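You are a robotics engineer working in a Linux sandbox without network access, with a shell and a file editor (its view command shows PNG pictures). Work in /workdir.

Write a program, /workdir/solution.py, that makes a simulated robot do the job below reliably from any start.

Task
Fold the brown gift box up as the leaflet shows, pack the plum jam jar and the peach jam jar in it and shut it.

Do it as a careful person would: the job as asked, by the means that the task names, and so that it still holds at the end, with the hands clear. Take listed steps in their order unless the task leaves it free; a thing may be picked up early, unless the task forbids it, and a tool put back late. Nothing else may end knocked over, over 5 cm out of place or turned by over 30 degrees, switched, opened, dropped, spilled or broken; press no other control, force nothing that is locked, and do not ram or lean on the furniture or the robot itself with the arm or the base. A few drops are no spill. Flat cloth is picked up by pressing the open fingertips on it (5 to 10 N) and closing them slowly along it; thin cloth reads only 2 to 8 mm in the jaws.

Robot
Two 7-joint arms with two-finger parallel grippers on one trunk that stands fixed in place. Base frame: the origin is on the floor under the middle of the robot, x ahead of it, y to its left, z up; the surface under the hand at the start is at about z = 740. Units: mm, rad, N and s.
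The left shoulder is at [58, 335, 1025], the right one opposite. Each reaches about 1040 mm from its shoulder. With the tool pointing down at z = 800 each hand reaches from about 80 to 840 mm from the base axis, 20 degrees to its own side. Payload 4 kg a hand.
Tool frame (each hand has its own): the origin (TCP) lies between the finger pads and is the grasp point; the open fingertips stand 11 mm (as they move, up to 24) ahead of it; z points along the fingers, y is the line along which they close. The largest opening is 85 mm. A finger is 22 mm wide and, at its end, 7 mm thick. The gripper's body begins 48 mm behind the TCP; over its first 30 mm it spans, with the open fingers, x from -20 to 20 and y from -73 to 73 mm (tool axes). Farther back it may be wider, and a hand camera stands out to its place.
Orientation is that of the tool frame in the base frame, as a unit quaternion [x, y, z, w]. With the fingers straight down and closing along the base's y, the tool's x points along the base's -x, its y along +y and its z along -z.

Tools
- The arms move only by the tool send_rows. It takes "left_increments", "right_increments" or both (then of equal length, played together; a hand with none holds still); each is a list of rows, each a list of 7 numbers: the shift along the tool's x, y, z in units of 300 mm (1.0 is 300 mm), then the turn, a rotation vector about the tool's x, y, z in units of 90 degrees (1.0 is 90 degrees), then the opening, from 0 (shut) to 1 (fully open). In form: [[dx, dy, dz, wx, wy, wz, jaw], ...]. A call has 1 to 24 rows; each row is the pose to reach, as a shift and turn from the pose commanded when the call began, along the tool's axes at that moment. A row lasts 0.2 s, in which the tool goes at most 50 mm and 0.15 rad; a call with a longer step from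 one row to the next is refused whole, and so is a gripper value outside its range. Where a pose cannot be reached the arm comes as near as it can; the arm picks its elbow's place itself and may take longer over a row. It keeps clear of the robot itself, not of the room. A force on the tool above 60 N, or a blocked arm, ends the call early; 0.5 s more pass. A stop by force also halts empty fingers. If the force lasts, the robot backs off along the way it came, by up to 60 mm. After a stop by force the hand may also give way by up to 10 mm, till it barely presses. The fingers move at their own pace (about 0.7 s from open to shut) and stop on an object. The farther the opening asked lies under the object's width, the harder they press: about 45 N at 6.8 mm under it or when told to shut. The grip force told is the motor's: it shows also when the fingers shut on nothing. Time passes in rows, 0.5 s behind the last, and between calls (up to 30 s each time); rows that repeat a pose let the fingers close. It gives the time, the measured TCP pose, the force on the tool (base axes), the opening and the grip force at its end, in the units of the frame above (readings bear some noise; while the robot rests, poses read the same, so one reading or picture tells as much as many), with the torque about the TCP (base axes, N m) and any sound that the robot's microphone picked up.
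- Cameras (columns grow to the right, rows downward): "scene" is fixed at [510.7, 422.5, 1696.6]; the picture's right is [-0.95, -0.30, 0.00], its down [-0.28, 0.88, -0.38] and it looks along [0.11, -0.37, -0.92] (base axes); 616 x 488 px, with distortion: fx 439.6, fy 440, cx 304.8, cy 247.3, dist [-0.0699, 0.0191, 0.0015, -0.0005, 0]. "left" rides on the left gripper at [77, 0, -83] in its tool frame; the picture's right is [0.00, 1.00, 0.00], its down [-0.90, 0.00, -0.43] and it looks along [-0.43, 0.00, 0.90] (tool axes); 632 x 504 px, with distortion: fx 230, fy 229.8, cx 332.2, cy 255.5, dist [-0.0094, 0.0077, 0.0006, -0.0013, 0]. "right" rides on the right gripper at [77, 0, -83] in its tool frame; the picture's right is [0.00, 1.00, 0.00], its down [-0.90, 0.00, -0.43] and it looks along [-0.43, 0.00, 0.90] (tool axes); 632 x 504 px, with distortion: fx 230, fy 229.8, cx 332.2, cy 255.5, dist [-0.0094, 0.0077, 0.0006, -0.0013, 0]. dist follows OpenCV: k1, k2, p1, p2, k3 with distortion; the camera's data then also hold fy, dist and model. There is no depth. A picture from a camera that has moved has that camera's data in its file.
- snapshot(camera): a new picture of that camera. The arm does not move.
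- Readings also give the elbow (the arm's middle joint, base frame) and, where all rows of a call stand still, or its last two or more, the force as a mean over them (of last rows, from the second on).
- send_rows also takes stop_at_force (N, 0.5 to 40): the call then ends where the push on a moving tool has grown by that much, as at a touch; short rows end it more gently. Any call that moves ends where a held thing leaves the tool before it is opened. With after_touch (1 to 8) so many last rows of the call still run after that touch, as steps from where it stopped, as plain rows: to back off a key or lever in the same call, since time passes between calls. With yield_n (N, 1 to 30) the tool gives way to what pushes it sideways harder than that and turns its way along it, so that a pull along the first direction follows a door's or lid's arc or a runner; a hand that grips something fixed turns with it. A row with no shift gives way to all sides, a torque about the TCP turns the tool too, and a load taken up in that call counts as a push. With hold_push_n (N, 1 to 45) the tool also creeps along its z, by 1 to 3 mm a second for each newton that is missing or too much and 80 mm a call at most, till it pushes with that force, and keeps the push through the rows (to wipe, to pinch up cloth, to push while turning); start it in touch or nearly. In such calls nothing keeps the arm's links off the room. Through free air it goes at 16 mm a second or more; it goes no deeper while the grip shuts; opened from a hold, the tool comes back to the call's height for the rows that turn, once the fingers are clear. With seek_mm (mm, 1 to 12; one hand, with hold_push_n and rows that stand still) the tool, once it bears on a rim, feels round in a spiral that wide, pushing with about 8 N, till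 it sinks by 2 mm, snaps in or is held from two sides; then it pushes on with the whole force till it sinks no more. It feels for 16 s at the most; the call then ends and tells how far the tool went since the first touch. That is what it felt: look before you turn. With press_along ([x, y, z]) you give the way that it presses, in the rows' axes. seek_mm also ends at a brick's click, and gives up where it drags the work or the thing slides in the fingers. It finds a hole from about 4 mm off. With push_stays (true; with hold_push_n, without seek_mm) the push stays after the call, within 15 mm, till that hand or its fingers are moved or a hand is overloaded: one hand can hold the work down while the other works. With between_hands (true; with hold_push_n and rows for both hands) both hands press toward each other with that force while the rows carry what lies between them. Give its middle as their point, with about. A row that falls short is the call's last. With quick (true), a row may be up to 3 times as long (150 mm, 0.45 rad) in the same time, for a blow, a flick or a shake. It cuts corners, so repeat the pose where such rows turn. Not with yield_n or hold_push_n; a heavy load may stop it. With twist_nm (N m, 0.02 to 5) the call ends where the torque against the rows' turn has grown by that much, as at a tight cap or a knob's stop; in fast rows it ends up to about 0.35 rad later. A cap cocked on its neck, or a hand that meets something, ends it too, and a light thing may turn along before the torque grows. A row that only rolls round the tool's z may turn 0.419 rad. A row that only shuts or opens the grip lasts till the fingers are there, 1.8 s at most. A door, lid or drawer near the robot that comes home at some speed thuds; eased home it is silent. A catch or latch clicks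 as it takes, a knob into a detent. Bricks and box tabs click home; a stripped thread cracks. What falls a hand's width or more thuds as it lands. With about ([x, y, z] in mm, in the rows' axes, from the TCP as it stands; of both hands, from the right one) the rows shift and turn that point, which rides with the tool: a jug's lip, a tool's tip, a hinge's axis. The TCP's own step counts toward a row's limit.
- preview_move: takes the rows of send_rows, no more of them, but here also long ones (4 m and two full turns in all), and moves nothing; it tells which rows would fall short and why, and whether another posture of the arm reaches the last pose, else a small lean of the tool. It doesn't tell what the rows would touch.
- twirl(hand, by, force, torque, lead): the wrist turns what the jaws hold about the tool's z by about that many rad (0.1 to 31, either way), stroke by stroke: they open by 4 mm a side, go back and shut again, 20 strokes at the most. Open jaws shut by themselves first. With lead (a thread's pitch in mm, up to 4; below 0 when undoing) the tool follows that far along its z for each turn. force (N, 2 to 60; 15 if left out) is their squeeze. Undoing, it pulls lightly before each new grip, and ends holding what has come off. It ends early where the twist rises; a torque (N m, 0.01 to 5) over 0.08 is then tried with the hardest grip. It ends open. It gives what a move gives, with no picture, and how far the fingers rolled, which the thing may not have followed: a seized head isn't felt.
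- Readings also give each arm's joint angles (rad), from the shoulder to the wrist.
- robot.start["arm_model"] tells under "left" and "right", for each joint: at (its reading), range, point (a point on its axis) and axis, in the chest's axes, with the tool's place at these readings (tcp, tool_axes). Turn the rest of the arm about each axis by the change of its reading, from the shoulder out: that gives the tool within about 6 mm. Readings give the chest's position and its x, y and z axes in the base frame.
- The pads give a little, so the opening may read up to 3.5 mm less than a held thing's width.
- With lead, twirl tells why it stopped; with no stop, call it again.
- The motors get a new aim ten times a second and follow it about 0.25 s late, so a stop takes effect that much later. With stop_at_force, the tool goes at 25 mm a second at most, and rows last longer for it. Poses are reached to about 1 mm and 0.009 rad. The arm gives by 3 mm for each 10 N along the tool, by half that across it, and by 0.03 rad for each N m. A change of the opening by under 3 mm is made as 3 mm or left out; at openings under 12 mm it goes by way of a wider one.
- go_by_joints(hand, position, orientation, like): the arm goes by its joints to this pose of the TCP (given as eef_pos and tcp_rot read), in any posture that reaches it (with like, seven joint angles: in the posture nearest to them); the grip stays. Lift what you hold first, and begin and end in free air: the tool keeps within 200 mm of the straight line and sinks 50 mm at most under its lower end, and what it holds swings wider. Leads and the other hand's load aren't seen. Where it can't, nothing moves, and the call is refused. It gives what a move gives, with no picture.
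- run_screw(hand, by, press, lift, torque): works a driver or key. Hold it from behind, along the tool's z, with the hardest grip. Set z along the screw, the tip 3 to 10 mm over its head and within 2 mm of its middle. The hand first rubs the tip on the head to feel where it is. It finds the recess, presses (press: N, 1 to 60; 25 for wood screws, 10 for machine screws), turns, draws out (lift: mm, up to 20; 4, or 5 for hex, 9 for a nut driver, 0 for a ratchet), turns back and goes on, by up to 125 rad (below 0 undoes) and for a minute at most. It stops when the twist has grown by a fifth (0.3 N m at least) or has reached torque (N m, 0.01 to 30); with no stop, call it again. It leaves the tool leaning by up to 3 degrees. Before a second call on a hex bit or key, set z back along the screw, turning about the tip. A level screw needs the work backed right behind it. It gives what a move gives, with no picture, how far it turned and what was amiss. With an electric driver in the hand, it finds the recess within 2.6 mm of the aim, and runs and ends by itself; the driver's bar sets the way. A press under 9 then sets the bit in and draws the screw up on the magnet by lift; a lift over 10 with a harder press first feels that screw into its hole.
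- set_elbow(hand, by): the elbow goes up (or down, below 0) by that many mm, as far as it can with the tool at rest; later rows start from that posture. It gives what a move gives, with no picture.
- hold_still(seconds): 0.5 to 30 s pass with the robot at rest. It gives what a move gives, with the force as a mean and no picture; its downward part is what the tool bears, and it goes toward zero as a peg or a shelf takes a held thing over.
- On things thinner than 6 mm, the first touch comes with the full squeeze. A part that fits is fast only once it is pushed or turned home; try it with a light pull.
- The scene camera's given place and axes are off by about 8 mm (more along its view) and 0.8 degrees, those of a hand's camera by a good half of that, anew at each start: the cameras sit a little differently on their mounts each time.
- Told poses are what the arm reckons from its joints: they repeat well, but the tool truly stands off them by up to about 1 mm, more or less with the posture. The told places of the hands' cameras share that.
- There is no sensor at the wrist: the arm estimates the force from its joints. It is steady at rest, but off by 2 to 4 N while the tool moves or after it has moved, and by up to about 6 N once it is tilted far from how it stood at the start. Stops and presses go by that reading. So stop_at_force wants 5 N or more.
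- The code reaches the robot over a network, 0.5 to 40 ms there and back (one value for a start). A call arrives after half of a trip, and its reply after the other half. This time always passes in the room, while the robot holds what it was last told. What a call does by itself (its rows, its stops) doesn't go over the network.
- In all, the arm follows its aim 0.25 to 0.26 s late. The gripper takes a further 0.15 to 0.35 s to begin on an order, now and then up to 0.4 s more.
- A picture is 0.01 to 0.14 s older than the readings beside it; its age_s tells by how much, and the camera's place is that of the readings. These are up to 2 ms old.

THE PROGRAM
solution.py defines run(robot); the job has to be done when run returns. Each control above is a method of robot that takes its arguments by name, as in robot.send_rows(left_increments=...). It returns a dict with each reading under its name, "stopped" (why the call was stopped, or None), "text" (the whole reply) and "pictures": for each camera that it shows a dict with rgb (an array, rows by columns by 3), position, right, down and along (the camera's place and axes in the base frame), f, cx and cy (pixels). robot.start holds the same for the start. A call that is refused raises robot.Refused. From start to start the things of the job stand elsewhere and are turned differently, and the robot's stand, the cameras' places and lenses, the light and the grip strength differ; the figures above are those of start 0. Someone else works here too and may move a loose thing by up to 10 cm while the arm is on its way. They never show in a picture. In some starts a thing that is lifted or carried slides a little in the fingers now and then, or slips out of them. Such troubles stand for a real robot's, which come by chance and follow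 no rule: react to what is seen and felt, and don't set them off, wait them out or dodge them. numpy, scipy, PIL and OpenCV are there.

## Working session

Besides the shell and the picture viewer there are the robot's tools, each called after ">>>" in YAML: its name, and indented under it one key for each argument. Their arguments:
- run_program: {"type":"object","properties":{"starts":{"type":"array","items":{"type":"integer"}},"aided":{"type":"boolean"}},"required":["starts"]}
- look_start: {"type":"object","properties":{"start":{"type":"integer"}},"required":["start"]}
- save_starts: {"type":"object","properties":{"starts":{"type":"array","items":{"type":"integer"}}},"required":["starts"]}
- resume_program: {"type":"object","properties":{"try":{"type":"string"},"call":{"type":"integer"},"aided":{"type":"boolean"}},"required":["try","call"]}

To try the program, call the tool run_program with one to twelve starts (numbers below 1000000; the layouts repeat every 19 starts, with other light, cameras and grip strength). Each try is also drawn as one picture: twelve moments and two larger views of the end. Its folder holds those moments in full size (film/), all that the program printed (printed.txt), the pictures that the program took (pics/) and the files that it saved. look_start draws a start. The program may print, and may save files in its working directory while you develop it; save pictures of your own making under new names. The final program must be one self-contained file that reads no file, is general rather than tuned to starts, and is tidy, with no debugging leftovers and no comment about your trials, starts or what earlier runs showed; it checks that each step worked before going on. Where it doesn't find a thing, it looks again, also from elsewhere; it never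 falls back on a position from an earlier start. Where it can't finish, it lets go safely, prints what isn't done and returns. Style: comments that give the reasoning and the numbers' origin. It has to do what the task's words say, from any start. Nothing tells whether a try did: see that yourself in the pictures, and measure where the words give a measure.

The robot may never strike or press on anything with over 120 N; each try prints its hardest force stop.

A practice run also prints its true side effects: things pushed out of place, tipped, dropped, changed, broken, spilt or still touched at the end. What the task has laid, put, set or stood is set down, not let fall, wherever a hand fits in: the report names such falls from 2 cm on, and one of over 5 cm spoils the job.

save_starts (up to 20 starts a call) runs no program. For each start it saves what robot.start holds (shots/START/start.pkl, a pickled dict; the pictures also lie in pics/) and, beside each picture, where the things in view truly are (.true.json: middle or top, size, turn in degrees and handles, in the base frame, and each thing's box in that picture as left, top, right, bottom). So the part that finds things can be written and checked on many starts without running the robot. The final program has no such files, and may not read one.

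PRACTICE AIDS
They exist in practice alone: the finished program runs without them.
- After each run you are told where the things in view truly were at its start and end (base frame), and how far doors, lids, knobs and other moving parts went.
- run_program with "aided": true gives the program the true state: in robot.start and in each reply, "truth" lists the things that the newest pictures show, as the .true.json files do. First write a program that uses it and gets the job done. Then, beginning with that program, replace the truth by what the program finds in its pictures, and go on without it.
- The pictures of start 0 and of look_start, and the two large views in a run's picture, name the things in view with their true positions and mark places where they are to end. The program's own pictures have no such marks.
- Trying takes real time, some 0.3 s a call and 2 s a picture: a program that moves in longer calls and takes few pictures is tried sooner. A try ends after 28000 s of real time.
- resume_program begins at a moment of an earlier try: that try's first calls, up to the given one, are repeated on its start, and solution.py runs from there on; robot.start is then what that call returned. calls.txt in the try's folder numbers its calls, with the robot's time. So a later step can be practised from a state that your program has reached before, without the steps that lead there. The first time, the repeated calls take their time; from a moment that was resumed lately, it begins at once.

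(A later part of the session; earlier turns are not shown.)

View /workdir/view/a.png

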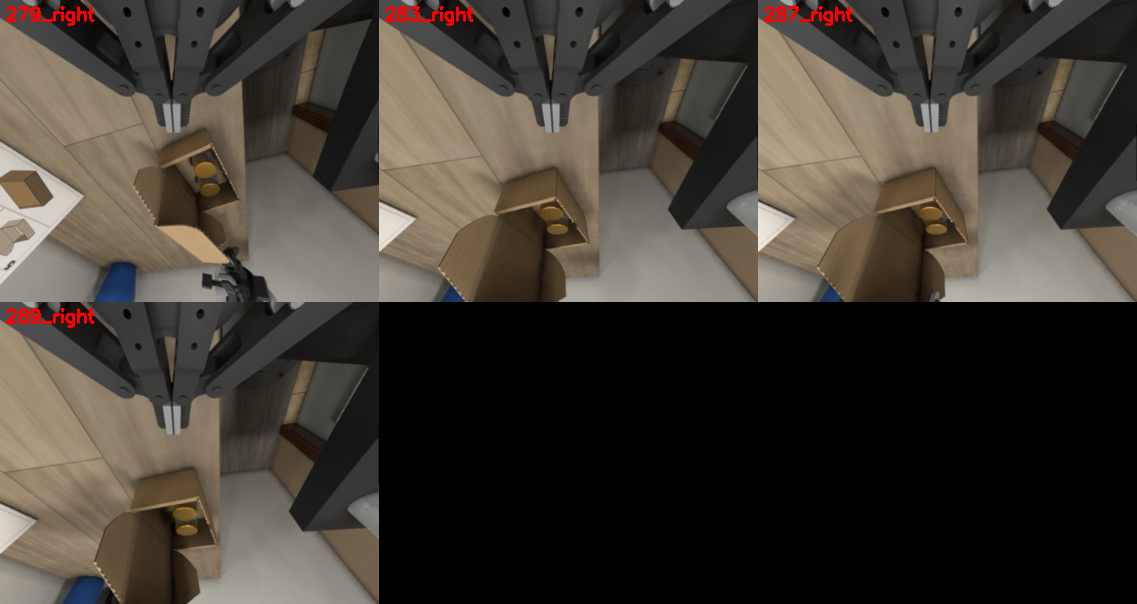

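```bash
cd /workdir; ls; ls dev; wc -l dev/*.py; cat dev/lib1.py
```

```text
dev
pics
runs
shots
solution.py
start0
view
box.py
chk.py
e1.py
e10.py
e11.py
e12.py
e13.py
e14.py
e15.py
e16.py
e17.py
e18.py
e19.py
e2.py
e3.py
e4.py
e5.py
e6.py
e7.py
e8.py
e9.py
geo.py
last.sh
lib0.py
lib1.py
m.py
mk.py
s1.py
s2.py
s3.py
s4.py
t1.py
t2.py
t_comp.py
t_ik.py
t_rect.py
vis.py
   37 dev/box.py
   57 dev/chk.py
   13 dev/e1.py
   20 dev/e10.py
    6 dev/e11.py
    5 dev/e12.py
    7 dev/e13.py
    3 dev/e14.py
    5 dev/e15.py
   12 dev/e16.py
   10 dev/e17.py
    6 dev/e18.py
   11 dev/e19.py
   21 dev/e2.py
   24 dev/e3.py
   23 dev/e4.py
   27 dev/e5.py
   38 dev/e6.py
   35 dev/e7.py
   18 dev/e8.py
   22 dev/e9.py
   22 dev/geo.py
   89 dev/lib0.py
  249 dev/lib1.py
   15 dev/m.py
   10 dev/mk.py
    9 dev/s1.py
   58 dev/s2.py
   67 dev/s3.py
   54 dev/s4.py
   11 dev/t1.py
    4 dev/t2.py
   18 dev/t_comp.py
   14 dev/t_ik.py
   11 dev/t_rect.py
   25 dev/vis.py
 1056 total
import numpy as np, cv2
from scipy.optimize import least_squares
from scipy.spatial.transform import Rotation as Rot

HANDS = ('left', 'right')
TABLE = 740.0
DOWN = np.array([0., 0., -1.])

def vec(*v):
    return np.array(v if len(v) > 1 else v[0], float)
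def unit(v):
    v = np.asarray(v, float); return v / np.linalg.norm(v)
def turn(axis, deg):
    return Rot.from_rotvec(unit(axis) * np.radians(deg)).as_matrix()
def rotz(deg):
    return turn((0, 0, 1), deg)
def sind(a): return np.sin(np.radians(a))
def cosd(a): return np.cos(np.radians(a))
def tool(z, x):
    z = unit(z); x = vec(x); x = unit(x - z * (x @ z))
    return np.column_stack([x, np.cross(z, x), z])
def lean(ax, ay):
    """tool z for a hand whose wrist is displaced towards (ax, ay), in degrees"""
    a = np.hypot(ax, ay)
    return DOWN if a < 1e-9 else vec(-sind(a) * ax / a, -sind(a) * ay / a, -cosd(a))
def tip_ahead(jaw):
    return np.sqrt(57 ** 2 - (jaw / 2 - 5.5) ** 2) - 32.7

def split(hand, R):
    axis = np.cross(DOWN, R[:, 2]); s = np.linalg.norm(axis)
    tilt = axis / s * np.arctan2(s, -R[2, 2]) if s > 1e-9 else np.zeros(3)
    x = Rot.from_rotvec(-tilt).apply(R[:, 0])
    az = np.degrees(np.arctan2(x[1], x[0]))
    return tilt, ((az - 135) % 360 + 135 if hand == 'left' else (az + 135) % 360 - 135)
def join(tilt, az):
    return Rot.from_rotvec(tilt).as_matrix() @ tool(DOWN, (cosd(az), sind(az), 0))

class Pose:
    def __init__(s, p, R, jaw): s.p, s.R, s.jaw = vec(p), np.array(R), float(jaw)
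    def moved(s, d=(0, 0, 0), jaw=None): return Pose(s.p + vec(d), s.R, s.jaw if jaw is None else jaw)
    def back(s, d, jaw=None): return s.moved(-d * s.R[:, 2], jaw)
    def about(s, c, axis, deg, jaw=None):
        T = turn(axis, deg); return Pose(c + T @ (s.p - c), T @ s.R, s.jaw if jaw is None else jaw)

class Frame:
    def __init__(s, x, y, yaw): s.c = vec(x, y, TABLE); s.yaw = yaw; s.R = rotz(yaw)
    def p(s, *v): return s.c + s.R @ vec(*v)
    def d(s, *v): return s.R @ vec(*v)
    def inv(s, p): return (vec(p) - s.c) @ s.R
    def tip(s, at, z, x, jaw=0, toward=None):
        """pose with the middle of the fingertips at `at`; with toward: the pad's tip of the finger on that side"""
        R = s.R @ tool(z, x); off = vec(0, 0, tip_ahead(jaw))
        if toward is not None: off[1] = np.sign(R[:, 1] @ s.d(toward)) * jaw / 2
        return Pose(s.p(at) - R @ off, R, jaw)

def line(a, b, step=45, dturn=0.14):
    rv = Rot.from_matrix(a.R.T @ b.R).as_rotvec()
    n = max(1, int(np.ceil(np.linalg.norm(b.p - a.p) / step)), int(np.ceil(np.linalg.norm(rv) / dturn)))
    return [Pose(a.p + (b.p - a.p) * k / n, a.R @ Rot.from_rotvec(rv * k / n).as_matrix(), b.jaw) for k in range(1, n + 1)]

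def swing(hand, a, b, step=45):
    (t0, a0), (t1, a1) = split(hand, a.R), split(hand, b.R)
    n = max(1, int(np.ceil(np.linalg.norm(b.p - a.p) / step)), int(np.ceil(np.linalg.norm(t1 - t0) / 0.13)))
    spare = np.degrees(np.sqrt(max(0.135 ** 2 - (np.linalg.norm(t1 - t0) / n) ** 2, 0)) * 0.7) * n
    roll = a1 - a0 - np.clip(a1 - a0, -spare, spare)
    m = int(np.ceil(abs(roll) / 22)); out = []; az = a0
    for k in range(n + 1):
        f = k / n; p = a.p + (b.p - a.p) * f; t = t0 + (t1 - t0) * f
        if k:
            az += (a1 - a0 - roll) / n; out.append(Pose(p, join(t, az), b.jaw))
        if k == n // 2:
            for _ in range(m):
                az += roll / m; out.append(Pose(p, join(t, az), b.jaw))
    return out

class Arm:
    """Kinematics from robot.start['arm_model'], in the base frame."""
    def __init__(s, start, hand):
        m = start['arm_model'][hand]; C = vec(start['chest axes']).T; c = vec(start['chest position'])
        s.at = vec(m['at']); s.lo, s.hi = vec(m['range']).T; s.side = 1 if hand == 'left' else -1
        s.points = vec(m['point']) @ C.T + c; s.axes = vec(m['axis']) @ C.T
        s.tcp = C @ vec(m['tcp']) + c; s.R = C @ vec(m['tool_axes']).T
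    def forward(s, q):
        R = np.eye(3); t = np.zeros(3); P = np.zeros((7, 3)); A = np.zeros((7, 3))
        for i in range(7):
            P[i] = R @ s.points[i] + t; A[i] = R @ s.axes[i]
            T = cv2.Rodrigues(A[i] * (q[i] - s.at[i]))[0]
            R = T @ R; t = T @ (t - P[i]) + P[i]
        p = R @ s.tcp + t
        return p, R @ s.R, np.vstack([np.cross(A, p - P).T, A.T]), P
    def swivel(s, P):
        w = unit(P[5] - P[1]); up = unit(-DOWN - w * w[2]); e = P[3] - P[1]
        return np.arctan2(e @ np.cross(up, w) * s.side, e @ up)
    def solve(s, pose, swivel, q):
        def miss(q):
            p, R, _, P = s.forward(q)
            return np.r_[(p - pose.p) / 300, cv2.Rodrigues(R @ pose.R.T)[0].ravel(), 0.03 * (s.swivel(P) - np.radians(swivel))]
        r = least_squares(miss, np.clip(q, s.lo + 0.11, s.hi - 0.11), bounds=(s.lo + 0.1, s.hi - 0.1), max_nfev=40)
        return r.x, np.linalg.norm(r.fun[:6]) * 300, r.cost
    def posture(s, pose, swivel=20):
        seeds = [vec(-0.3, 0.7, -0.5, 1.4, 0.3, 1.0, j7) for j7 in (2, 0, -2)]
        return min((s.solve(pose, swivel, q) for q in seeds), key=lambda r: r[2])[:2]

    def follow(s, path, swivel, q):
        """posture at the path's start, and how well the arm can follow it from there (0: with room to spare)"""
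        bad = 0; first = None
        for pose in path:
            q, miss, _ = s.solve(pose, swivel, q)
            first = q if first is None else first
            bad = max(bad, miss / 5 + max(0, 0.3 - min((q - s.lo).min(), (s.hi - q).min())))
        return first, bad
    def plan(s, path, swivel, now):
        path = path[:-1:3] + path[-1:]
        seeds = [vec(now)] + [vec(-0.3 * s.side, 0.8, -0.5, 1.6, j5, j6, j7) for j5, j6 in ((0, 0.8), (0, -0.8), (1.6, 0.8), (-1.6, 0.8), (1.6, -0.8), (-1.6, -0.8)) for j7 in (1.5, -1.5)]
        best = None
        for q in seeds:
            q, bad = s.follow(path, swivel, q); cost = bad + 0.02 * np.abs(q - now).max()
            if best is None or cost < best[0]: best = cost, q, bad
            if best[0] < 0.02: break
        return best[1:]

class Rig:
    def __init__(s, robot):
        s.robot = robot; s.now = robot.start; s.n = 0; s.heard = []; s.log = {}
        s.aim = {h: s.pose(h) for h in HANDS}
        if RESUME:
            s.n = RESUME[0]
            if RESUME[1]: s.aim = {h: Pose(*v) for h, v in RESUME[1].items()}
        s.arm = {h: Arm(robot.start if 'arm_model' in robot.start else DEVSTART, h) for h in HANDS}
    def pose(s, h):
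        return Pose(s.now[h + '_eef_pos'], Rot.from_quat(s.now[h + '_tcp_rot']).as_matrix(), min(85, s.now[h + '_opening']))
    def force(s, h): return vec(s.now[h + '_force'])
    def sync(s, h):
        q = s.pose(h); s.aim[h] = Pose(q.p, q.R, s.aim[h].jaw)
    def send(s, paths, **kw):
        rows = {}
        for h, path in paths.items():
            a = s.aim[h]
            rows[h + '_increments'] = [[*map(float, a.R.T @ (q.p - a.p) / 300), *map(float, Rot.from_matrix(a.R.T @ q.R).as_rotvec() / (np.pi / 2)), float(np.clip(q.jaw / 85, 0, 1))] for q in path]
        if 'press_along' in kw: kw['press_along'] = [float(v) for v in s.aim[next(iter(paths))].R.T @ unit(kw['press_along'])]
        s.now = s.robot.send_rows(**rows, **kw); s.n += 1
        for h, path in paths.items(): s.aim[h] = path[-1]
        text = s.now['text']
        for l in text.splitlines():
            if not l.startswith(('t:', 'left_', 'right_', 'chest', 'left joints', 'right joints', 'truth')): print('  NOTE[%d]' % s.n, l[:230])
        for h in HANDS:
            if s.now['stopped'] or (h in paths and ('hold_push_n' in kw or h + ' hand out of reach' in text)): s.sync(h)
        s.keep()
        return not s.now['stopped'] and 'out of reach' not in text
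    def play(s, paths, **kw):
        n = max(map(len, paths.values()))
        paths = {h: p + [p[-1]] * (n - len(p)) for h, p in paths.items()}
        i = 0; tries = 0
        while i < n:
            ok = s.send({h: p[i:i + 24] for h, p in paths.items()}, **kw)
            if not ok:
                why = s.now['stopped'] or ''
                if 'left the tool' in why and tries < 4:
                    tries += 1
                    k = min(n - 1, i + int(why.split('row ')[1].split()[0]) - 1)
                    lead = {h: line(s.aim[h], p[k]) for h, p in paths.items()}
                    m = max(map(len, lead.values()))
                    paths = {h: lead[h] + [lead[h][-1]] * (m - len(lead[h])) + p[k + 1:] for h, p in paths.items()}
                    i = 0; n = max(map(len, paths.values())); continue
                return False
            i += 24
        return True
    def route(s, h, way, step=45, start=None):
        out = []; a = start or s.aim[h]
        for b in way:
            out += line(a, b, step); a = b
        return out
    def go(s, h, *way, step=45, **kw):
        return s.play({h: s.route(h, way, step)}, **kw)
    def transit(s, h, b, z=None, back=0, step=45):
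        """rows: up to height z (TCP), across, down to b by way of a point `back` behind it"""
        a = s.aim[h]; pre = b.back(back)
        z = max(a.p[2], pre.p[2]) if z is None else z
        up = a.moved((0, 0, max(0, z - a.p[2]))); over = pre.moved((0, 0, max(0, z - pre.p[2])))
        out = (line(a, up) if z > a.p[2] + 1 else []) + swing(h, up, over)
        if z > pre.p[2] + 1: out += line(over, pre)
        return out + (line(pre, b, step) if back else [])
    def press(s, h, newtons, along=DOWN, rows=6):
        return s.send({h: [s.aim[h]] * rows}, hold_push_n=newtons, push_stays=True, press_along=along)
    def jump(s, h, b, like):
        miss = 0
        s.now = s.robot.go_by_joints(hand=h, position=b.p.tolist(), orientation=Rot.from_matrix(b.R).as_quat().tolist(), like=like.tolist()); s.n += 1
        for l in s.now['text'].splitlines():
            if not l.startswith(('t:', 'left_', 'right_', 'chest', 'left joints', 'right joints', 'truth')): print('  NOTE[%d]' % s.n, l[:230])
        print('   jump', h, 'like', np.round(like, 2), round(miss, 1), 'got', s.now[h + '_joint angles'], 't', s.now['t'], np.round(s.pose(h).p - b.p, 1))
        s.aim[h] = Pose(b.p, b.R, s.aim[h].jaw); s.keep()
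    def loaded(s, h, pose, force):
        """the aim at which the hand, held back at `pose`, exerts `force`"""
        J = s.arm[h].forward(s.now[h + '_joint angles'])[2]; z = pose.R[:, 2]
        give = J @ (vec(0.96, 0.96, 0.96, 0.96, 1.75, 1.75, 1.75) * 1e-6 * (J[:3].T @ force))
        return Pose(pose.p + give[:3] + 0.2 * force + 0.13 * z * (z @ force), Rot.from_rotvec(give[3:]).as_matrix() @ pose.R, pose.jaw)
    def reach(s, goals, z=None, back=40, swivel=20):
        """bring hands to a point `back` behind their goal, set the elbow, and go in"""
        goals = {h: q if isinstance(q, list) else [q] for h, q in goals.items()}
        s.play({h: s.transit(h, q[0].back(back), z) for h, q in goals.items()})
        for h, q in goals.items():
            now = vec(s.now[h + '_joint angles']); pre = q[0].back(back)
            like, bad = s.arm[h].plan([pre] * 3 + q, swivel, now)
            if np.abs(like - now).max() > 0.6 or np.linalg.norm(s.pose(h).p - pre.p) > 5: print('   from', h, now, round(bad, 2)); s.jump(h, pre, like)
        if back: s.play({h: s.route(h, q[:1], 20) for h, q in goals.items()})
    def keep(s):
        import json
        s.log[s.n] = {h: (q.p.tolist(), q.R.tolist(), q.jaw) for h, q in s.aim.items()}; json.dump(s.log, open('aims.json', 'w'))
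    def snap(s, cam):
        s.shot = s.robot.snapshot(camera=cam); s.n += 1; s.keep()
        return s.shot['pictures'][cam]

# ---- development aids
DEVSTART = {'arm_model': {'left': {'at': [-0.51522, 0.49236, -1.04336, 1.56905, 0.43563, 1.33256, 2.55918], 'range': [[-3.05433, 3.05433], [-2.19911, 2.19911], [-3.05433, 3.05433], [0.03491, 2.53073], [-3.05433, 3.05433], [-2.04204, 2.04204], [-3.05433, 3.05433]], 'point': [[60.0, 330.0, -128.4], [57.4, 334.7, 0.0], [140.8, 389.2, 185.4], [224.7, 433.0, 373.4], [391.4, 316.8, 326.7], [477.3, 260.2, 301.7], [477.3, 260.3, 134.2]], 'axis': [[0.0, 0.0, -1.0], [-0.4927, 0.8702, 0.0], [0.4114, 0.2329, 0.8812], [0.4146, 0.8132, -0.4085], [0.8124, -0.533, -0.2364], [0.5489, 0.8359, 0.0017], [0.0006, 0.0017, -1.0]], 'slides': [False, False, False, False, False, False, False], 'tcp': [477.4, 260.5, -7.8], 'tool_axes': [[-1.0, -0.0015, -0.0006], [-0.0015, 1.0, 0.0017], [0.0006, 0.0017, -1.0]]}, 'right': {'at': [-0.24051, 0.58207, -0.88453, 1.48004, 0.45047, 1.29643, 2.45638], 'range': [[-3.05433, 3.05433], [-2.19911, 2.19911], [-3.05433, 3.05433], [0.03491, 2.53073], [-3.05433, 3.05433], [-2.04204, 2.04204], [-3.05433, 3.05433]], 'point': [[60.0, -330.0, -128.4], [58.7, -335.2, 0.0], [169.5, -369.0, 175.7], [278.8, -391.6, 354.2], [430.8, -259.4, 300.4], [509.5, -194.5, 271.6], [508.6, -193.5, 104.2]], 'axis': [[0.0, 0.0, 1.0], [0.2382, 0.9712, 0.0], [-0.534, 0.1309, -0.8353], [-0.4767, 0.7693, 0.4253], [-0.7438, -0.6109, 0.2712], [-0.6331, 0.774, 0.007], [0.0047, -0.0052, 1.0]], 'slides': [False, False, False, False, False, False, False], 'tcp': [507.9, -192.8, -37.9], 'tool_axes': [[-1.0, -0.0004, 0.0047], [-0.0003, 1.0, 0.0052], [-0.0047, 0.0052, -1.0]]}}, 'chest axes': [[1.0, 0.0, 0.0], [0.0, 1.0, 0.0], [0.0, 0.0, 1.0]], 'chest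 position': [-0.1, 0.0, 1024.7]}
KNOWN = {}
def truth(A, cam='scene', tag=''):
    A.snap(cam)
    T = {t['name'].replace('brown gift box', '').strip(): t for t in A.shot['truth']}
    KNOWN.update(T)
    sh = lambda k: ''.join(w[0] for w in k.split()).upper() if k != 'lid' else 'LID'
    b = T.get('')
    print('TRUTH', tag, '[%d]' % A.n, cam, (b['centre'], b['yaw'], b['tilt']) if b else None, {sh(k): t['now'] for k, t in T.items() if 'now' in t and abs(t['now']) > 0.9})
    return T
PIV = {'front wall': (0, -54), 'back wall': (0, 54), 'left outer wall': (-93, 0), 'right outer wall': (93, 0)}
def boxof(T):
    b = T['']; B = Frame(b['centre'][0], b['centre'][1], b['yaw'])
    P = [(0, 0)]; Q = [b['centre'][:2]]
    for k, v in PIV.items():
        if k in T: P.append(v); Q.append(T[k]['pivot'][:2])
    for k, sg in (('left', -1), ('right', 1)):
        if k + ' inner wall' in T and k + ' outer wall' in T and abs(T[k + ' outer wall']['now']) < 3 and abs(T[k + ' inner wall']['now']) < 3:
            P.append((sg * 163, 0)); Q.append(T[k + ' inner wall']['pivot'][:2])
            P.append((sg * 194, 0)); Q.append(T[k + ' inner wall']['centre'][:2])
    P = np.array(P, float); Q = np.array(Q, float); p = P - P.mean(0); q = Q - Q.mean(0)
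    w = (p ** 2).sum()
    yaw = b['yaw']
    if w > 0:
        y2 = np.degrees(np.arctan2((p[:, 0] * q[:, 1] - p[:, 1] * q[:, 0]).sum(), (p * q).sum()))
        yaw = (y2 * w + yaw * 3300) / (w + 3300)
    c = Q.mean(0) - rotz(yaw)[:2, :2] @ P.mean(0)
    return Frame(c[0], c[1], yaw)
def st(A, B, tag='', hands=HANDS):
    out = '%s [%d] t=%s' % (tag, A.n, A.now['t'])
    for h in hands:
        q = A.pose(h)
        out += ' | %s tip%s d%s F%s o%.1f g%.0f' % (h[0], np.round(B.inv(q.p + q.R[:, 2] * tip_ahead(A.aim[h].jaw)), 1), np.round(B.R.T @ (A.aim[h].p - q.p), 1), np.round(B.R.T @ A.force(h), 1), A.now[h + '_opening'], A.now[h + '_grip_force'])
    print(out)
def jt(A, h): print('   joints', h, A.now[h + '_joint angles'], A.now[h + '_elbow'])
np.set_printoptions(suppress=True, linewidth=200)
```

```bash
cd /workdir; cat dev/box.py dev/s2.py dev/s3.py
```

```text
# ---- the box
UP = -DOWN
def mirrored(half): return half + [(-x, y) for x, y in half[::-1]]
def arc(cx, cy, r, a0, a1, n): return [(cx + r * cosd(a), cy + r * sind(a)) for a in np.linspace(a0, a1, n)]
EAR = [(90, 56.5), (134, 56.5), (138, 60), (138, 98.5), (115, 112), (90, 113.5)]
WING = [(82.3, 119), (96.5, 123), (112.5, 134), (124.5, 148), (135.3, 165), (135.3, 197), (82.3, 215)]
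# name: (parent, a point of the crease, the way the flat panel leads away from it, outline)
PANELS = {
    'base': (None, (0, 0), (0, 1), mirrored([(93, -54), (93, 54)])),
    'front': ('base', (0, -54), (0, -1), mirrored([(90, -54), (90, -115.5)])),
    'back': ('base', (0, 54), (0, 1), mirrored([(90, 54), (90, 117)])),
    'lid': ('back', (0, 117), (0, 1), mirrored([(82.3, 117), (82.3, 221.5)])),
    'tuck': ('lid', (0, 221.5), (0, 1), mirrored([(77, 221.5)] + arc(57, 257, 20, 0, 90, 4)))}
for _s in (-1, 1):
    for _name, _parent, _at, _outline in (
            ('front ear', 'front', (90, -54), [(x, -y) for x, y in EAR]), ('back ear', 'back', (90, 54), EAR),
            ('wing', 'lid', (82.3, 117), WING),
            ('outer', 'base', (93, 0), [(93, -55), (156.3, -55), (156.3, 55), (93, 55)]),
            ('top', ('outer', _s), (156.3, 0), [(156.3, -51), (163, -51), (163, 51), (156.3, 51)]),
            ('inner', ('top', _s), (163, 0), [(163, -51), (222, -48), (222, 48), (163, 51)])):
        PANELS[_name, _s] = (_parent, (_s * _at[0], _at[1]), (_s, 0), [(_s * x, y) for x, y in _outline])

def placement(name, angles):
    """rotation and shift that take a panel from the flat blank to its folded place"""
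    parent, at, out, _ = PANELS[name]
    if parent is None: return np.eye(3), np.zeros(3)
    R, t = placement(parent, angles); h = vec(*at, 1.5)
    T = cv2.Rodrigues(vec(out[1], -out[0], 0) * np.radians(angles.get(name, 0)))[0]
    return R @ T, t + R @ (h - T @ h)
def crease(name, angles):
    """a point of the crease, the way the panel leads away from it, and its inner face's normal"""
    R, t = placement(name, angles); _, at, out, _ = PANELS[name]
    return R @ vec(*at, 1.5) + t, R @ vec(*out, 0), R[:, 2]
def outline(name, angles, z=1.5):
    R, t = placement(name, angles)
    return np.array([(x, y, z) for x, y in PANELS[name][3]]) @ R.T + t

def steps(a,b,d): return np.linspace(a,b,int(abs(b-a)/d)+2)[1:]
def wait(A,t): A.now=A.robot.hold_still(seconds=t); A.n+=1; A.keep()
def grip(B,name,ang,d,along,beta,jaw,up):
    H,o,n=crease(name,ang); U=placement(name,ang)[0]@vec(up)
    q=B.tip(H+d*o+along*U,-(cosd(beta)*o+sind(beta)*U),-sind(beta)*o+cosd(beta)*U,max(jaw,3)); q.jaw=jaw
    return q
def base_hold(B,X,Y,ax,ay,cam): return B.tip((X,Y,3+11*sind(np.hypot(ax,ay))),lean(ax,ay),cam)
def press_rows(A,B,h,H,N=35):
    side=-H.R[:,2]*[1,1,0]*0.33
    return [A.loaded(h,H,(DOWN-side)*f) for f in (0.6*N,N)]
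class Flap:
    """a flat panel that is raised by its edge with the outer finger of an open hand"""
    def __init__(s,A,B,h,name,L,along,cam,push):
        s.A,s.B,s.h,s.L,s.cam,s.push=A,B,h,L,cam,push
        H,s.o,_=crease(name,{}); s.H=H+vec(along)
    def W(s,pt,t=6): return s.B.tip(pt,lean(*(s.o[:2]*t)),s.cam,30,toward=s.o)
    def dirs(s,t): return s.o*cosd(t)+UP*sind(t),-s.o*sind(t)+UP*cosd(t)
    def beside(s,z): return s.W(s.H+s.o*(s.L+5)+UP*(z-1.5))
    def touched(s):
        s.z0=min(1.5,s.A.pose(s.h).p[2]-s.beside(0).p[2]); print('   table at %.1f'%s.z0)
    def edge(s,t,Fr):
        U,T=s.dirs(t)
        return s.A.loaded(s.h,s.W(s.H+(s.L-1)*U+UP*(s.z0-0.7-1.5)),s.B.d(-Fr*U+(min(t/25,1)*Fr/2 if t else -2)*T))
    def face(s,t,F=4):
        U,T=s.dirs(t)
        return s.A.loaded(s.h,s.W(s.H+s.push*U-1.5*T,np.interp(t,[70,110],[6,12])),s.B.d(F*T))
    def lift(s,Fr): return s.A.route(s.h,[s.edge(t,Fr) for t in (0,0,2,5,10,15,20,25,32,40,48,55)],6)
def front_wall(A,B):
    H=base_hold(B,0,40,0,25,(0,1,0)); F=Flap(A,B,'right','front',61.5,(25,0,0),(-1,0,0),46)
    A.reach({'left':H.back(3),'right':F.beside(3)})
    A.play({'left':press_rows(A,B,'left',H),'right':[F.beside(-1),F.beside(-3)]}); F.touched(); st(A,B,'hold')
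    A.play({'right':F.lift(10)}); st(A,B,'arc')
    A.go('right',*[F.face(t) for t in steps(60,139,10)],step=12); wait(A,6); st(A,B,'over')
    out=F.face(75,0).moved(B.d(0,-10,0))
    A.go('right',*[F.face(t) for t in steps(139,80,15)],out,out.moved((0,0,70)),step=20)
    A.go('left',H.back(3),H.back(90))
def back_wall(A,B):
    E=('back ear',-1)
    H=base_hold(B,30,0,20,0,(-1,0,0)); F=Flap(A,B,'left',E,48,(0,25,0),(0,1,0),34)
    A.reach({'right':H.back(3),'left':F.beside(3)},z=880,back=80,swivel=35)
    A.play({'right':press_rows(A,B,'right',H),'left':[F.beside(-1),F.beside(-3)]}); F.touched(); st(A,B,'hold')
    A.play({'left':F.lift(8)}); st(A,B,'arc')
    A.go('left',*[F.face(t,2) for t in steps(60,118,10)],step=12); st(A,B,'over')
    out=F.face(50,0).moved(B.d(-6,0,0))
    A.go('left',*[F.face(t,2) for t in steps(118,70,15)],F.face(65,0).moved((0,0,40)),step=20)
    T=truth(A,'left'); e=T['left back ear']['now']
    if e<35: return False
    G=lambda th,e,jaw=0: grip(B,E,{'back':th,E:e},17,28,27,jaw,(0,1,0))
    A.go('left',G(0,e,22).back(55)); jt(A,'left'); A.go('left',G(0,e,22),step=20); A.go('left',G(0,e),G(0,e)); st(A,B,'pinch')
    A.go('right',H.back(3),H.back(90),H.back(90).moved(B.d(200,-60,60)))
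    ear=lambda th: np.interp(th,[0,90,135,154],[e,0,-15,-36])
    A.go('left',*[G(th,ear(th)) for th in steps(0,90,6)]); st(A,B,'90'); jt(A,'left'); truth(A,'right')
    A.go('left',*[G(th,ear(th)) for th in steps(90,154,6)]); st(A,B,'154'); jt(A,'left'); truth(A,'right')
    wait(A,8)
    A.go('left',*[G(th,ear(th)*(th>90)) for th in steps(154,88,6)]); st(A,B,'82'); jt(A,'left')
    A.go('left',G(88,0,22),G(88,0,22)); A.go('left',G(88,0,22).back(70)); truth(A,'right')
    return True
SIDE={'left':-1,'right':1}; OTHER={'left':'right','right':'left'}
def wall_grip(B,h,jaw,th=90):
    sx=SIDE[h]; H,o,n=crease('front',{'front':th}); X=vec(sx,0,0)
    q=B.tip(H+40*o+42*X,-(cosd(30)*o+sind(30)*X),-X,max(jaw,3)); q.jaw=jaw
    return q
def finger_on(B,at,n,z,x):
    """shut fingers whose tip lies against a face at `at`, pushing along n"""
    R=tool(z,x); m=R.T@n
    return B.tip(at-n*(11*abs(m[0])+max(6.5*abs(m[1]),12*abs(m[1])-8*m[2])),z,x)
def ear_path(B,sx,wall,top=155):
    E=(wall+' ear',sx); out=[]
    for e in (-35,-15,0,15,30,45,60,75,90,105,118,130,143,top):
        a={E:e,'front':90,'back':np.interp(e,[0,30,80,140],[88,90,90,90])}
        H,o,n=crease(E,a); U=crease(wall,a)[1]
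        z=lean(sx*25,np.interp(e,[90,150],[0,8])) if wall=='front' else lean(sx*np.interp(e,[20,110],[49,36]),np.interp(e,[20,110],[0,-26])-np.interp(e,[110,150],[0,4]))
        out.append((e,finger_on(B,H+np.interp(e,[0,60],[33,29])*o+30*U-1.5*n,n,z,UP),a))
    return out
def chain(sx,t,r): return {('outer',sx):t,('top',sx):r/2,('inner',sx):r/2}
ROLL=[(250,20,0,55),(194,18,0,55),(180,38,0,55),(160,58,0,52),(140,76,15,50),(120,88,32,48),(100,92,46,45),(70,88,58,42)]
CRIMP=[(58,36,32),(51,28,34),(45,20,34),(39,12,31),(34,5,26),(30,0,21),(26,0,21),(22,0,23),(18,0,25),(14,0,27)]
def tilted(t,f=14):
    R=turn((0,1,0),t)@turn((1,0,0),f); return R@DOWN,R@vec(0,1,0)
def roll_path(B,sx,Y=-12):
    out=[B.tip((sx*x,Y,z),*tilted(sx*t),j,toward=(-sx,0,0)) for x,z,j,t in ROLL]
    return out+[B.tip((sx*95,Y,z),*tilted(sx*t),j,toward=(sx,0,0)) for j,t,z in CRIMP]
def take_wall(A,B,h,other_goal,z=880):
    w=OTHER[h]
    A.reach({h:wall_grip(B,h,26,83),w:other_goal},z=z,back=60)
    G=wall_grip(B,h,0); A.go(h,wall_grip(B,h,0,86),wall_grip(B,h,0,86),G,G,A.loaded(h,G,DOWN*10),A.loaded(h,G,DOWN*20)); st(A,B,'wall held')
def leave_wall(A,B,h):
    G=wall_grip(B,h,0); A.go(h,G,wall_grip(B,h,0,84),*[wall_grip(B,h,26,84)]*3); A.go(h,wall_grip(B,h,26,84).back(80))
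def ears(A,B,h):
    sx=SIDE[h]; P=[q for _,q,_ in ear_path(B,sx,'front')]; Q=[q for _,q,_ in ear_path(B,sx,'back')]
    take_wall(A,B,OTHER[h],P[0])
    A.go(h,*P,step=12); wait(A,4)
    far=Q[0].moved(B.d(sx*60,0,5))
    A.go(h,*P[:6:-1],P[7].moved(B.d(sx*25,0,0)),far.moved(B.d(0,-60,0)),far,Q[0])
    A.go(h,*Q,step=12); wait(A,4); truth(A,h)
    A.go(h,*Q[:6:-1],Q[7].moved(B.d(sx*25,0,0)),Q[7].moved(B.d(sx*80,-20,60))); truth(A,h,'free')
def end_grip(B,h,jaw,X=90,z=26,Y=11,t=36):
    q=B.tip((SIDE[h]*X,Y,z),lean(0,-t),(0,-1,0),max(jaw,3)); q.jaw=jaw
    return q
def take_ears(A,B,h):
    A.reach({h:end_grip(B,h,44,96,28)},back=70,swivel=20); jt(A,h)
    A.go(h,end_grip(B,h,28,94,28),end_grip(B,h,14,92,28),end_grip(B,h,0,90,28),end_grip(B,h,0,90,28)); st(A,B,'ears pinched',[h]); truth(A,h)
    for z in (22,16,10):
        A.go(h,end_grip(B,h,0,90,z),step=3); st(A,B,'down',[h]); truth(A,h)
def ear(A,B,h,wall,first=0,top=155,dwell=6):
    sx=SIDE[h]; P=[q for _,q,_ in ear_path(B,sx,wall,top)]
    A.reach({h:P[first]},back=60,swivel=20)
    A.go(h,*P[first:],step=12); wait(A,dwell); truth(A,h,'max')
    A.go(h,*P[:6:-1],P[7].moved(B.d(sx*15,0,0)),P[7].moved(B.d(sx*15,0,0)).back(70)); truth(A,h,'free')
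def side(A,B,h,G):
    sx=SIDE[h]; o=OTHER[h]; P=roll_path(B,sx)
    tipped=lambda t: G.about(B.p(-sx*94,0,0),B.d(0,-sx,0),t)
    A.reach({h:P[0]},back=0,swivel=30); jt(A,h)
    A.go(o,G,*[tipped(t) for t in (3,6,9,12)]); st(A,B,'tipped')
    A.go(h,P[1],step=20); A.go(o,*[tipped(t) for t in (9,6,3,0)],A.loaded(o,G,DOWN*10),A.loaded(o,G,DOWN*20)); st(A,B,'under'); truth(A,h)
    A.go(h,*P[2:14],step=10); st(A,B,'rolled',[h]); truth(A,h)
    A.play({h:[q for q in P[14:] for _ in range(2)]}); st(A,B,'crimped',[h]); truth(A,h)
    q=B.tip((sx*89.8,-12,28),*tilted(0),9.7); q.jaw=0
    A.go(h,q,q); st(A,B,'squeezed'); truth(A,h)
    q.jaw=30; A.go(h,q,q,q,q.back(70)); truth(A,h,'free')
def press_top(A,B,h,N=25):
    q=B.tip((SIDE[h]*87,-12,69),lean(0,-14),(0,-1,0))
    A.reach({h:q},back=20); A.go(h,q.moved((0,0,-2)),A.loaded(h,q.moved((0,0,-2)),DOWN*N/2),A.loaded(h,q.moved((0,0,-2)),DOWN*N)); wait(A,3); st(A,B,'top',[h]); truth(A,h)
    A.go(h,q,q.back(30)); truth(A,h,'free')
```

```bash
cd /workdir; cat dev/s4.py dev/e17.py dev/e18.py dev/e19.py dev/e5.py dev/mk.py
```

```text
def jar_grip(F,X,Y,z,jaw):
    q=F.tip((X,Y+6,z),lean(0,-15),(0,-1,0),46); q.jaw=jaw
    return q
def pack(A,B,c,X):
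    h='right'; J=Frame(c[0],c[1],-90)
    A.reach({h:jar_grip(J,0,0,22,72)},back=60,z=900); A.go(h,*[jar_grip(J,0,0,22,0)]*3); st(A,B,'jar',[h])
    A.go(h,jar_grip(J,0,0,130,0)); wait(A,1); st(A,B,'lifted',[h])
    A.go(h,jar_grip(B,X,-2,130,0),jar_grip(B,X,-2,45,0)); A.go(h,jar_grip(B,X,-2,23,0),step=6); st(A,B,'set',[h])
    A.go(h,*[jar_grip(B,X,-2,25,56)]*4,jar_grip(B,X,-2,130,56)); T=truth(A,h); print([(k,np.round(B.inv(t['centre']),1)) for k,t in T.items() if 'jar' in k and 'goal' not in k])
def lid_grip(B,h,jaw,back=89):
    sx=SIDE[h]; H,o,n=crease('lid',{'back':back}); X=vec(sx,0,0)
    q=B.tip(H+68*o+68*X,-(cosd(60)*o+sind(60)*X),o,max(jaw,3)); q.jaw=jaw
    return q
def tuck_grip(B,h,jaw,t=85,lid=0,back=89):
    sx=SIDE[h]; H,o,n=crease('tuck',{'back':back,'lid':lid,'tuck':t}); X=vec(sx,0,0)
    q=B.tip(H+37*o+46*X,-(cosd(80)*o+sind(80)*X),-o,max(jaw,3)); q.jaw=jaw
    return q
def tuck_path(B,top=145):
    out=[]
    for e in (-25,-10,0,15,30,45,60,75,90,105,118,130,top):
        a={'tuck':e,'back':89}; H,o,n=crease('tuck',a)
        out.append((e,finger_on(B,H+38*o-1.5*n,n,lean(-10,np.interp(e,[60,140],[0,-12])),(0,1,0)),a))
    return out
def wing_path(B,sx,top=155):
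    E=('wing',sx); out=[]
    for e in (-35,-15,0,15,30,45,60,75,90,105,118,130,143,top):
        a={E:e,'back':89}
        H,o,n=crease(E,a); U=crease('lid',a)[1]
        z=lean(sx*np.interp(e,[20,110],[60,54]),np.interp(e,[20,110,150],[0,-30,-38]))
        out.append((e,finger_on(B,H+np.interp(e,[0,60],[36,33])*o+48*U-1.5*n,n,z,UP),a))
    return out
def take(A,h,G,goal,jaw=36,N=15):
    A.reach({h:G.moved(jaw=jaw),OTHER[h]:goal},back=60,z=990)
    A.go(h,G,G,G,A.loaded(h,G,DOWN*N/2),A.loaded(h,G,DOWN*N))
def leave(A,h,G,jaw=36):
    A.go(h,G,*[G.moved(jaw=jaw)]*3,G.back(70,jaw))
def sweep(A,B,h,P,away):
    jt(A,h); jt(A,OTHER[h])
    A.go(h,*P,step=12); wait(A,6); st(A,B,'max'); truth(A,h,'max')
    A.go(h,*P[:6:-1],P[7].moved(B.d(away)),P[7].moved(B.d(away)).back(70)); truth(A,h,'free')
def flaps(A,B):
    P=[q for _,q,_ in tuck_path(B)]; G=lid_grip(B,'right',0)
    take(A,'right',G,P); sweep(A,B,'left',P,(0,0,15))
    P=[q for _,q,_ in wing_path(B,-1)]; A.reach({'left':P},back=60,z=990); sweep(A,B,'left',P,(-15,0,0))
    leave(A,'right',G); T=truth(A,'right'); B=boxof(T)
    P=[q for _,q,_ in wing_path(B,1)]; G=tuck_grip(B,'left',0,80)
    take(A,'left',G,P,jaw=20,N=10); sweep(A,B,'right',P,(15,0,0)); leave(A,'left',G,20); truth(A,'right')
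def straddle(B,lid,tuck,t,jaw=None,d=46,back=89.5):
    a={'back':back,'lid':lid,'tuck':tuck}; H,o,n=crease('lid',a); C,u,m=crease('tuck',a)
    rear=C-d*o-1.5*n; z=lean(0,t); y=np.cross((1,0,0),z); y*=-np.sign(y[1])
    if jaw is None: jaw=((C-1.5*m-rear)@m)/(y@m)
    return B.tip(rear,z,(1,0,0),min(85,jaw),toward=(0,1,0))
SHUT=[(-12,80,20,85),(0,80,24,85),(12,80,28,85),(22,80,32,85),(26,80,31,None),(28,90,26,None),(30,100,20,None),(32,113,13,None),(39,113,6,None),(45,113,0,None),(52,113,-7,None),(58,113,-13,None),(62,113,-16,None),(66,113,-16,None),
      (67,100,-8,62),(68,100,0,85),(75,95,0,85),(82,92,0,85),(90,90,0,85)]
def run(robot):
    A=Rig(robot); B=Frame(496.3,234.2,-94.2)
    press_top(A,B,'left')
    G=end_grip(B,'left',9.7,89.8,38,0,14); G.jaw=0
    A.go('left',G.back(45,30),G.moved(jaw=30),G,G,G,A.loaded('left',G,DOWN*10),A.loaded('left',G,DOWN*20))
    g=end_grip(B,'right',40,93,28); A.go('right',end_grip(B,'right',0,90,28),g,g,g,g.back(80)); truth(A,'right')
    ear(A,B,'right','back',4); ear(A,B,'right','front',4)
    side(A,B,'right',G)
    press_top(A,B,'right')
    A.go('left',G,*[G.moved(jaw=30)]*3,G.back(80,30)); truth(A,'left')
def run(robot):
    A=Rig(robot); B=Frame(496.6,234.6,-94.2)
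    A.go('left',A.aim['left'].moved((0,160,150))); A.go('right',A.aim['right'].moved((-20,-30,100)))
    pack(A,B,(549,-171),-33); pack(A,B,(636,-196),33)
    B=boxof(truth(A,'right')); print(B.c,B.yaw)
    flaps(A,B)
def run(robot):
    A=Rig(robot); B=Frame(506,229,-88.6); h='left'; P=[straddle(B,*r) for r in SHUT]
    V=B.tip((200,-50,70),lean(60,-12),UP)
    A.reach({'right':V},back=0,z=900)
    S=Pose((540,520,1010),P[0].R,85); A.go(h,Pose(S.p,A.aim[h].R,85)); A.jump(h,S,A.arm[h].posture(S)[0]); truth(A,'right')
    A.reach({h:P},back=70,z=1010); truth(A,'right')
    for a,b in ((1,4),(4,8),(8,12),(12,14),(14,16),(16,19)):
        A.go(h,*[q for q in P[a:b] for _ in range(2)],step=8); st(A,B,str(SHUT[b-1]),[h]); T=truth(A,'right')
        if abs(T['lid']['now']-SHUT[b-1][0])>15: return
    A.go(h,P[-1].moved((0,0,-3)),A.loaded(h,P[-1],DOWN*15)); wait(A,3); st(A,B,'press',[h]); truth(A,'right')
    A.go(h,P[-1],P[-1].moved((0,0,30)),step=6); truth(A,'right');  A.go(h,P[-1].moved((0,0,130))); wait(A,3); truth(A,'right')
def drag(A,B,G):
    pts={'left':(-125,0),'right':(125,0)}; cam={'left':(0,-1,0),'right':(0,-1,0)}
    at=lambda F,h,z: F.tip((*pts[h],z),DOWN,B.R.T@F.R.T@B.R@vec(0,-1,0) if 0 else F.R.T@vec(-1,0,0))
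    A.play({h:A.transit(h,at(B,h,8),back=40,step=20) for h in HANDS}); st(A,B,'above')
    A.play({h:A.route(h,[at(B,h,-4)],5) for h in HANDS}); st(A,B,'pressed')
    n=int(max(np.linalg.norm(G.c-B.c)+125*np.radians(abs(G.yaw-B.yaw)),1)/15)+1
    Fs=[Frame(*(B.c+(G.c-B.c)*k/n)[:2],B.yaw+(G.yaw-B.yaw)*k/n) for k in range(1,n+1)]
    A.play({h:[at(F,h,-4) for F in Fs] for h in HANDS}); st(A,G,'dragged')
    A.play({h:A.route(h,[at(G,h,6),at(G,h,120)]) for h in HANDS})
def run(robot):
    A=Rig(robot)
    B=boxof(truth(A,'left')); print(B.c,B.yaw)
    drag(A,B,Frame(490,230,-90))
    B=boxof(truth(A,'left')); print(B.c,B.yaw)
    # holder
    H=B.tip((10,0,6),lean(20,-18),(0,-1,0))
    j=30; n=vec(-sind(19),cosd(19),0)   # outward normal of the left wing's far edge
    def W(at,jaw=j,tilt=6,nn=n): return B.tip(at,lean(*(nn[:2]*tilt)),np.cross(nn,(0,0,-1)),jaw,toward=nn)
    e=vec(-99,208.1,0)
    A.play({'right':A.transit('right',H,back=40,step=20),'left':A.transit('left',W(e+n*8+(0,0,1.5)),back=40,step=20)}); st(A,B,'ready'); jt(A,'left'); jt(A,'right')
    A.press('right',25); st(A,B,'hold')
    A.snap('left')
    for d in (2,0,-2,-4):
        A.go('left',W(e+n*d+(0,0,0.8))); st(A,B,'poke %d'%d,['left'])
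    r=208.1-54-4
    for a in (5,12,25):
        A.go('left',W((-99+1.3,54+r*cosd(a),0.8+r*sind(a))),step=10); st(A,B,'arc %d'%a,['left']); truth(A,'left')
#!/usr/bin/env python3
# mk.py exp [run call]: build solution.py from lib + steps + experiment
import sys,glob,json
r='None'
if len(sys.argv)>2:
    n=int(sys.argv[3]); f=glob.glob('/workdir/runs/%s*/**/aims.json'%sys.argv[2],recursive=True)
    a=json.load(open(f[0])).get(str(n)) if f else None
    if a is None: print('no aims')
    r=repr((n,a))
open('/workdir/solution.py','w').write('RESUME = %s\n'%r+''.join(open('/workdir/dev/%s.py'%x).read() for x in ('lib1','box','s2','s3','s4',sys.argv[1])))
```

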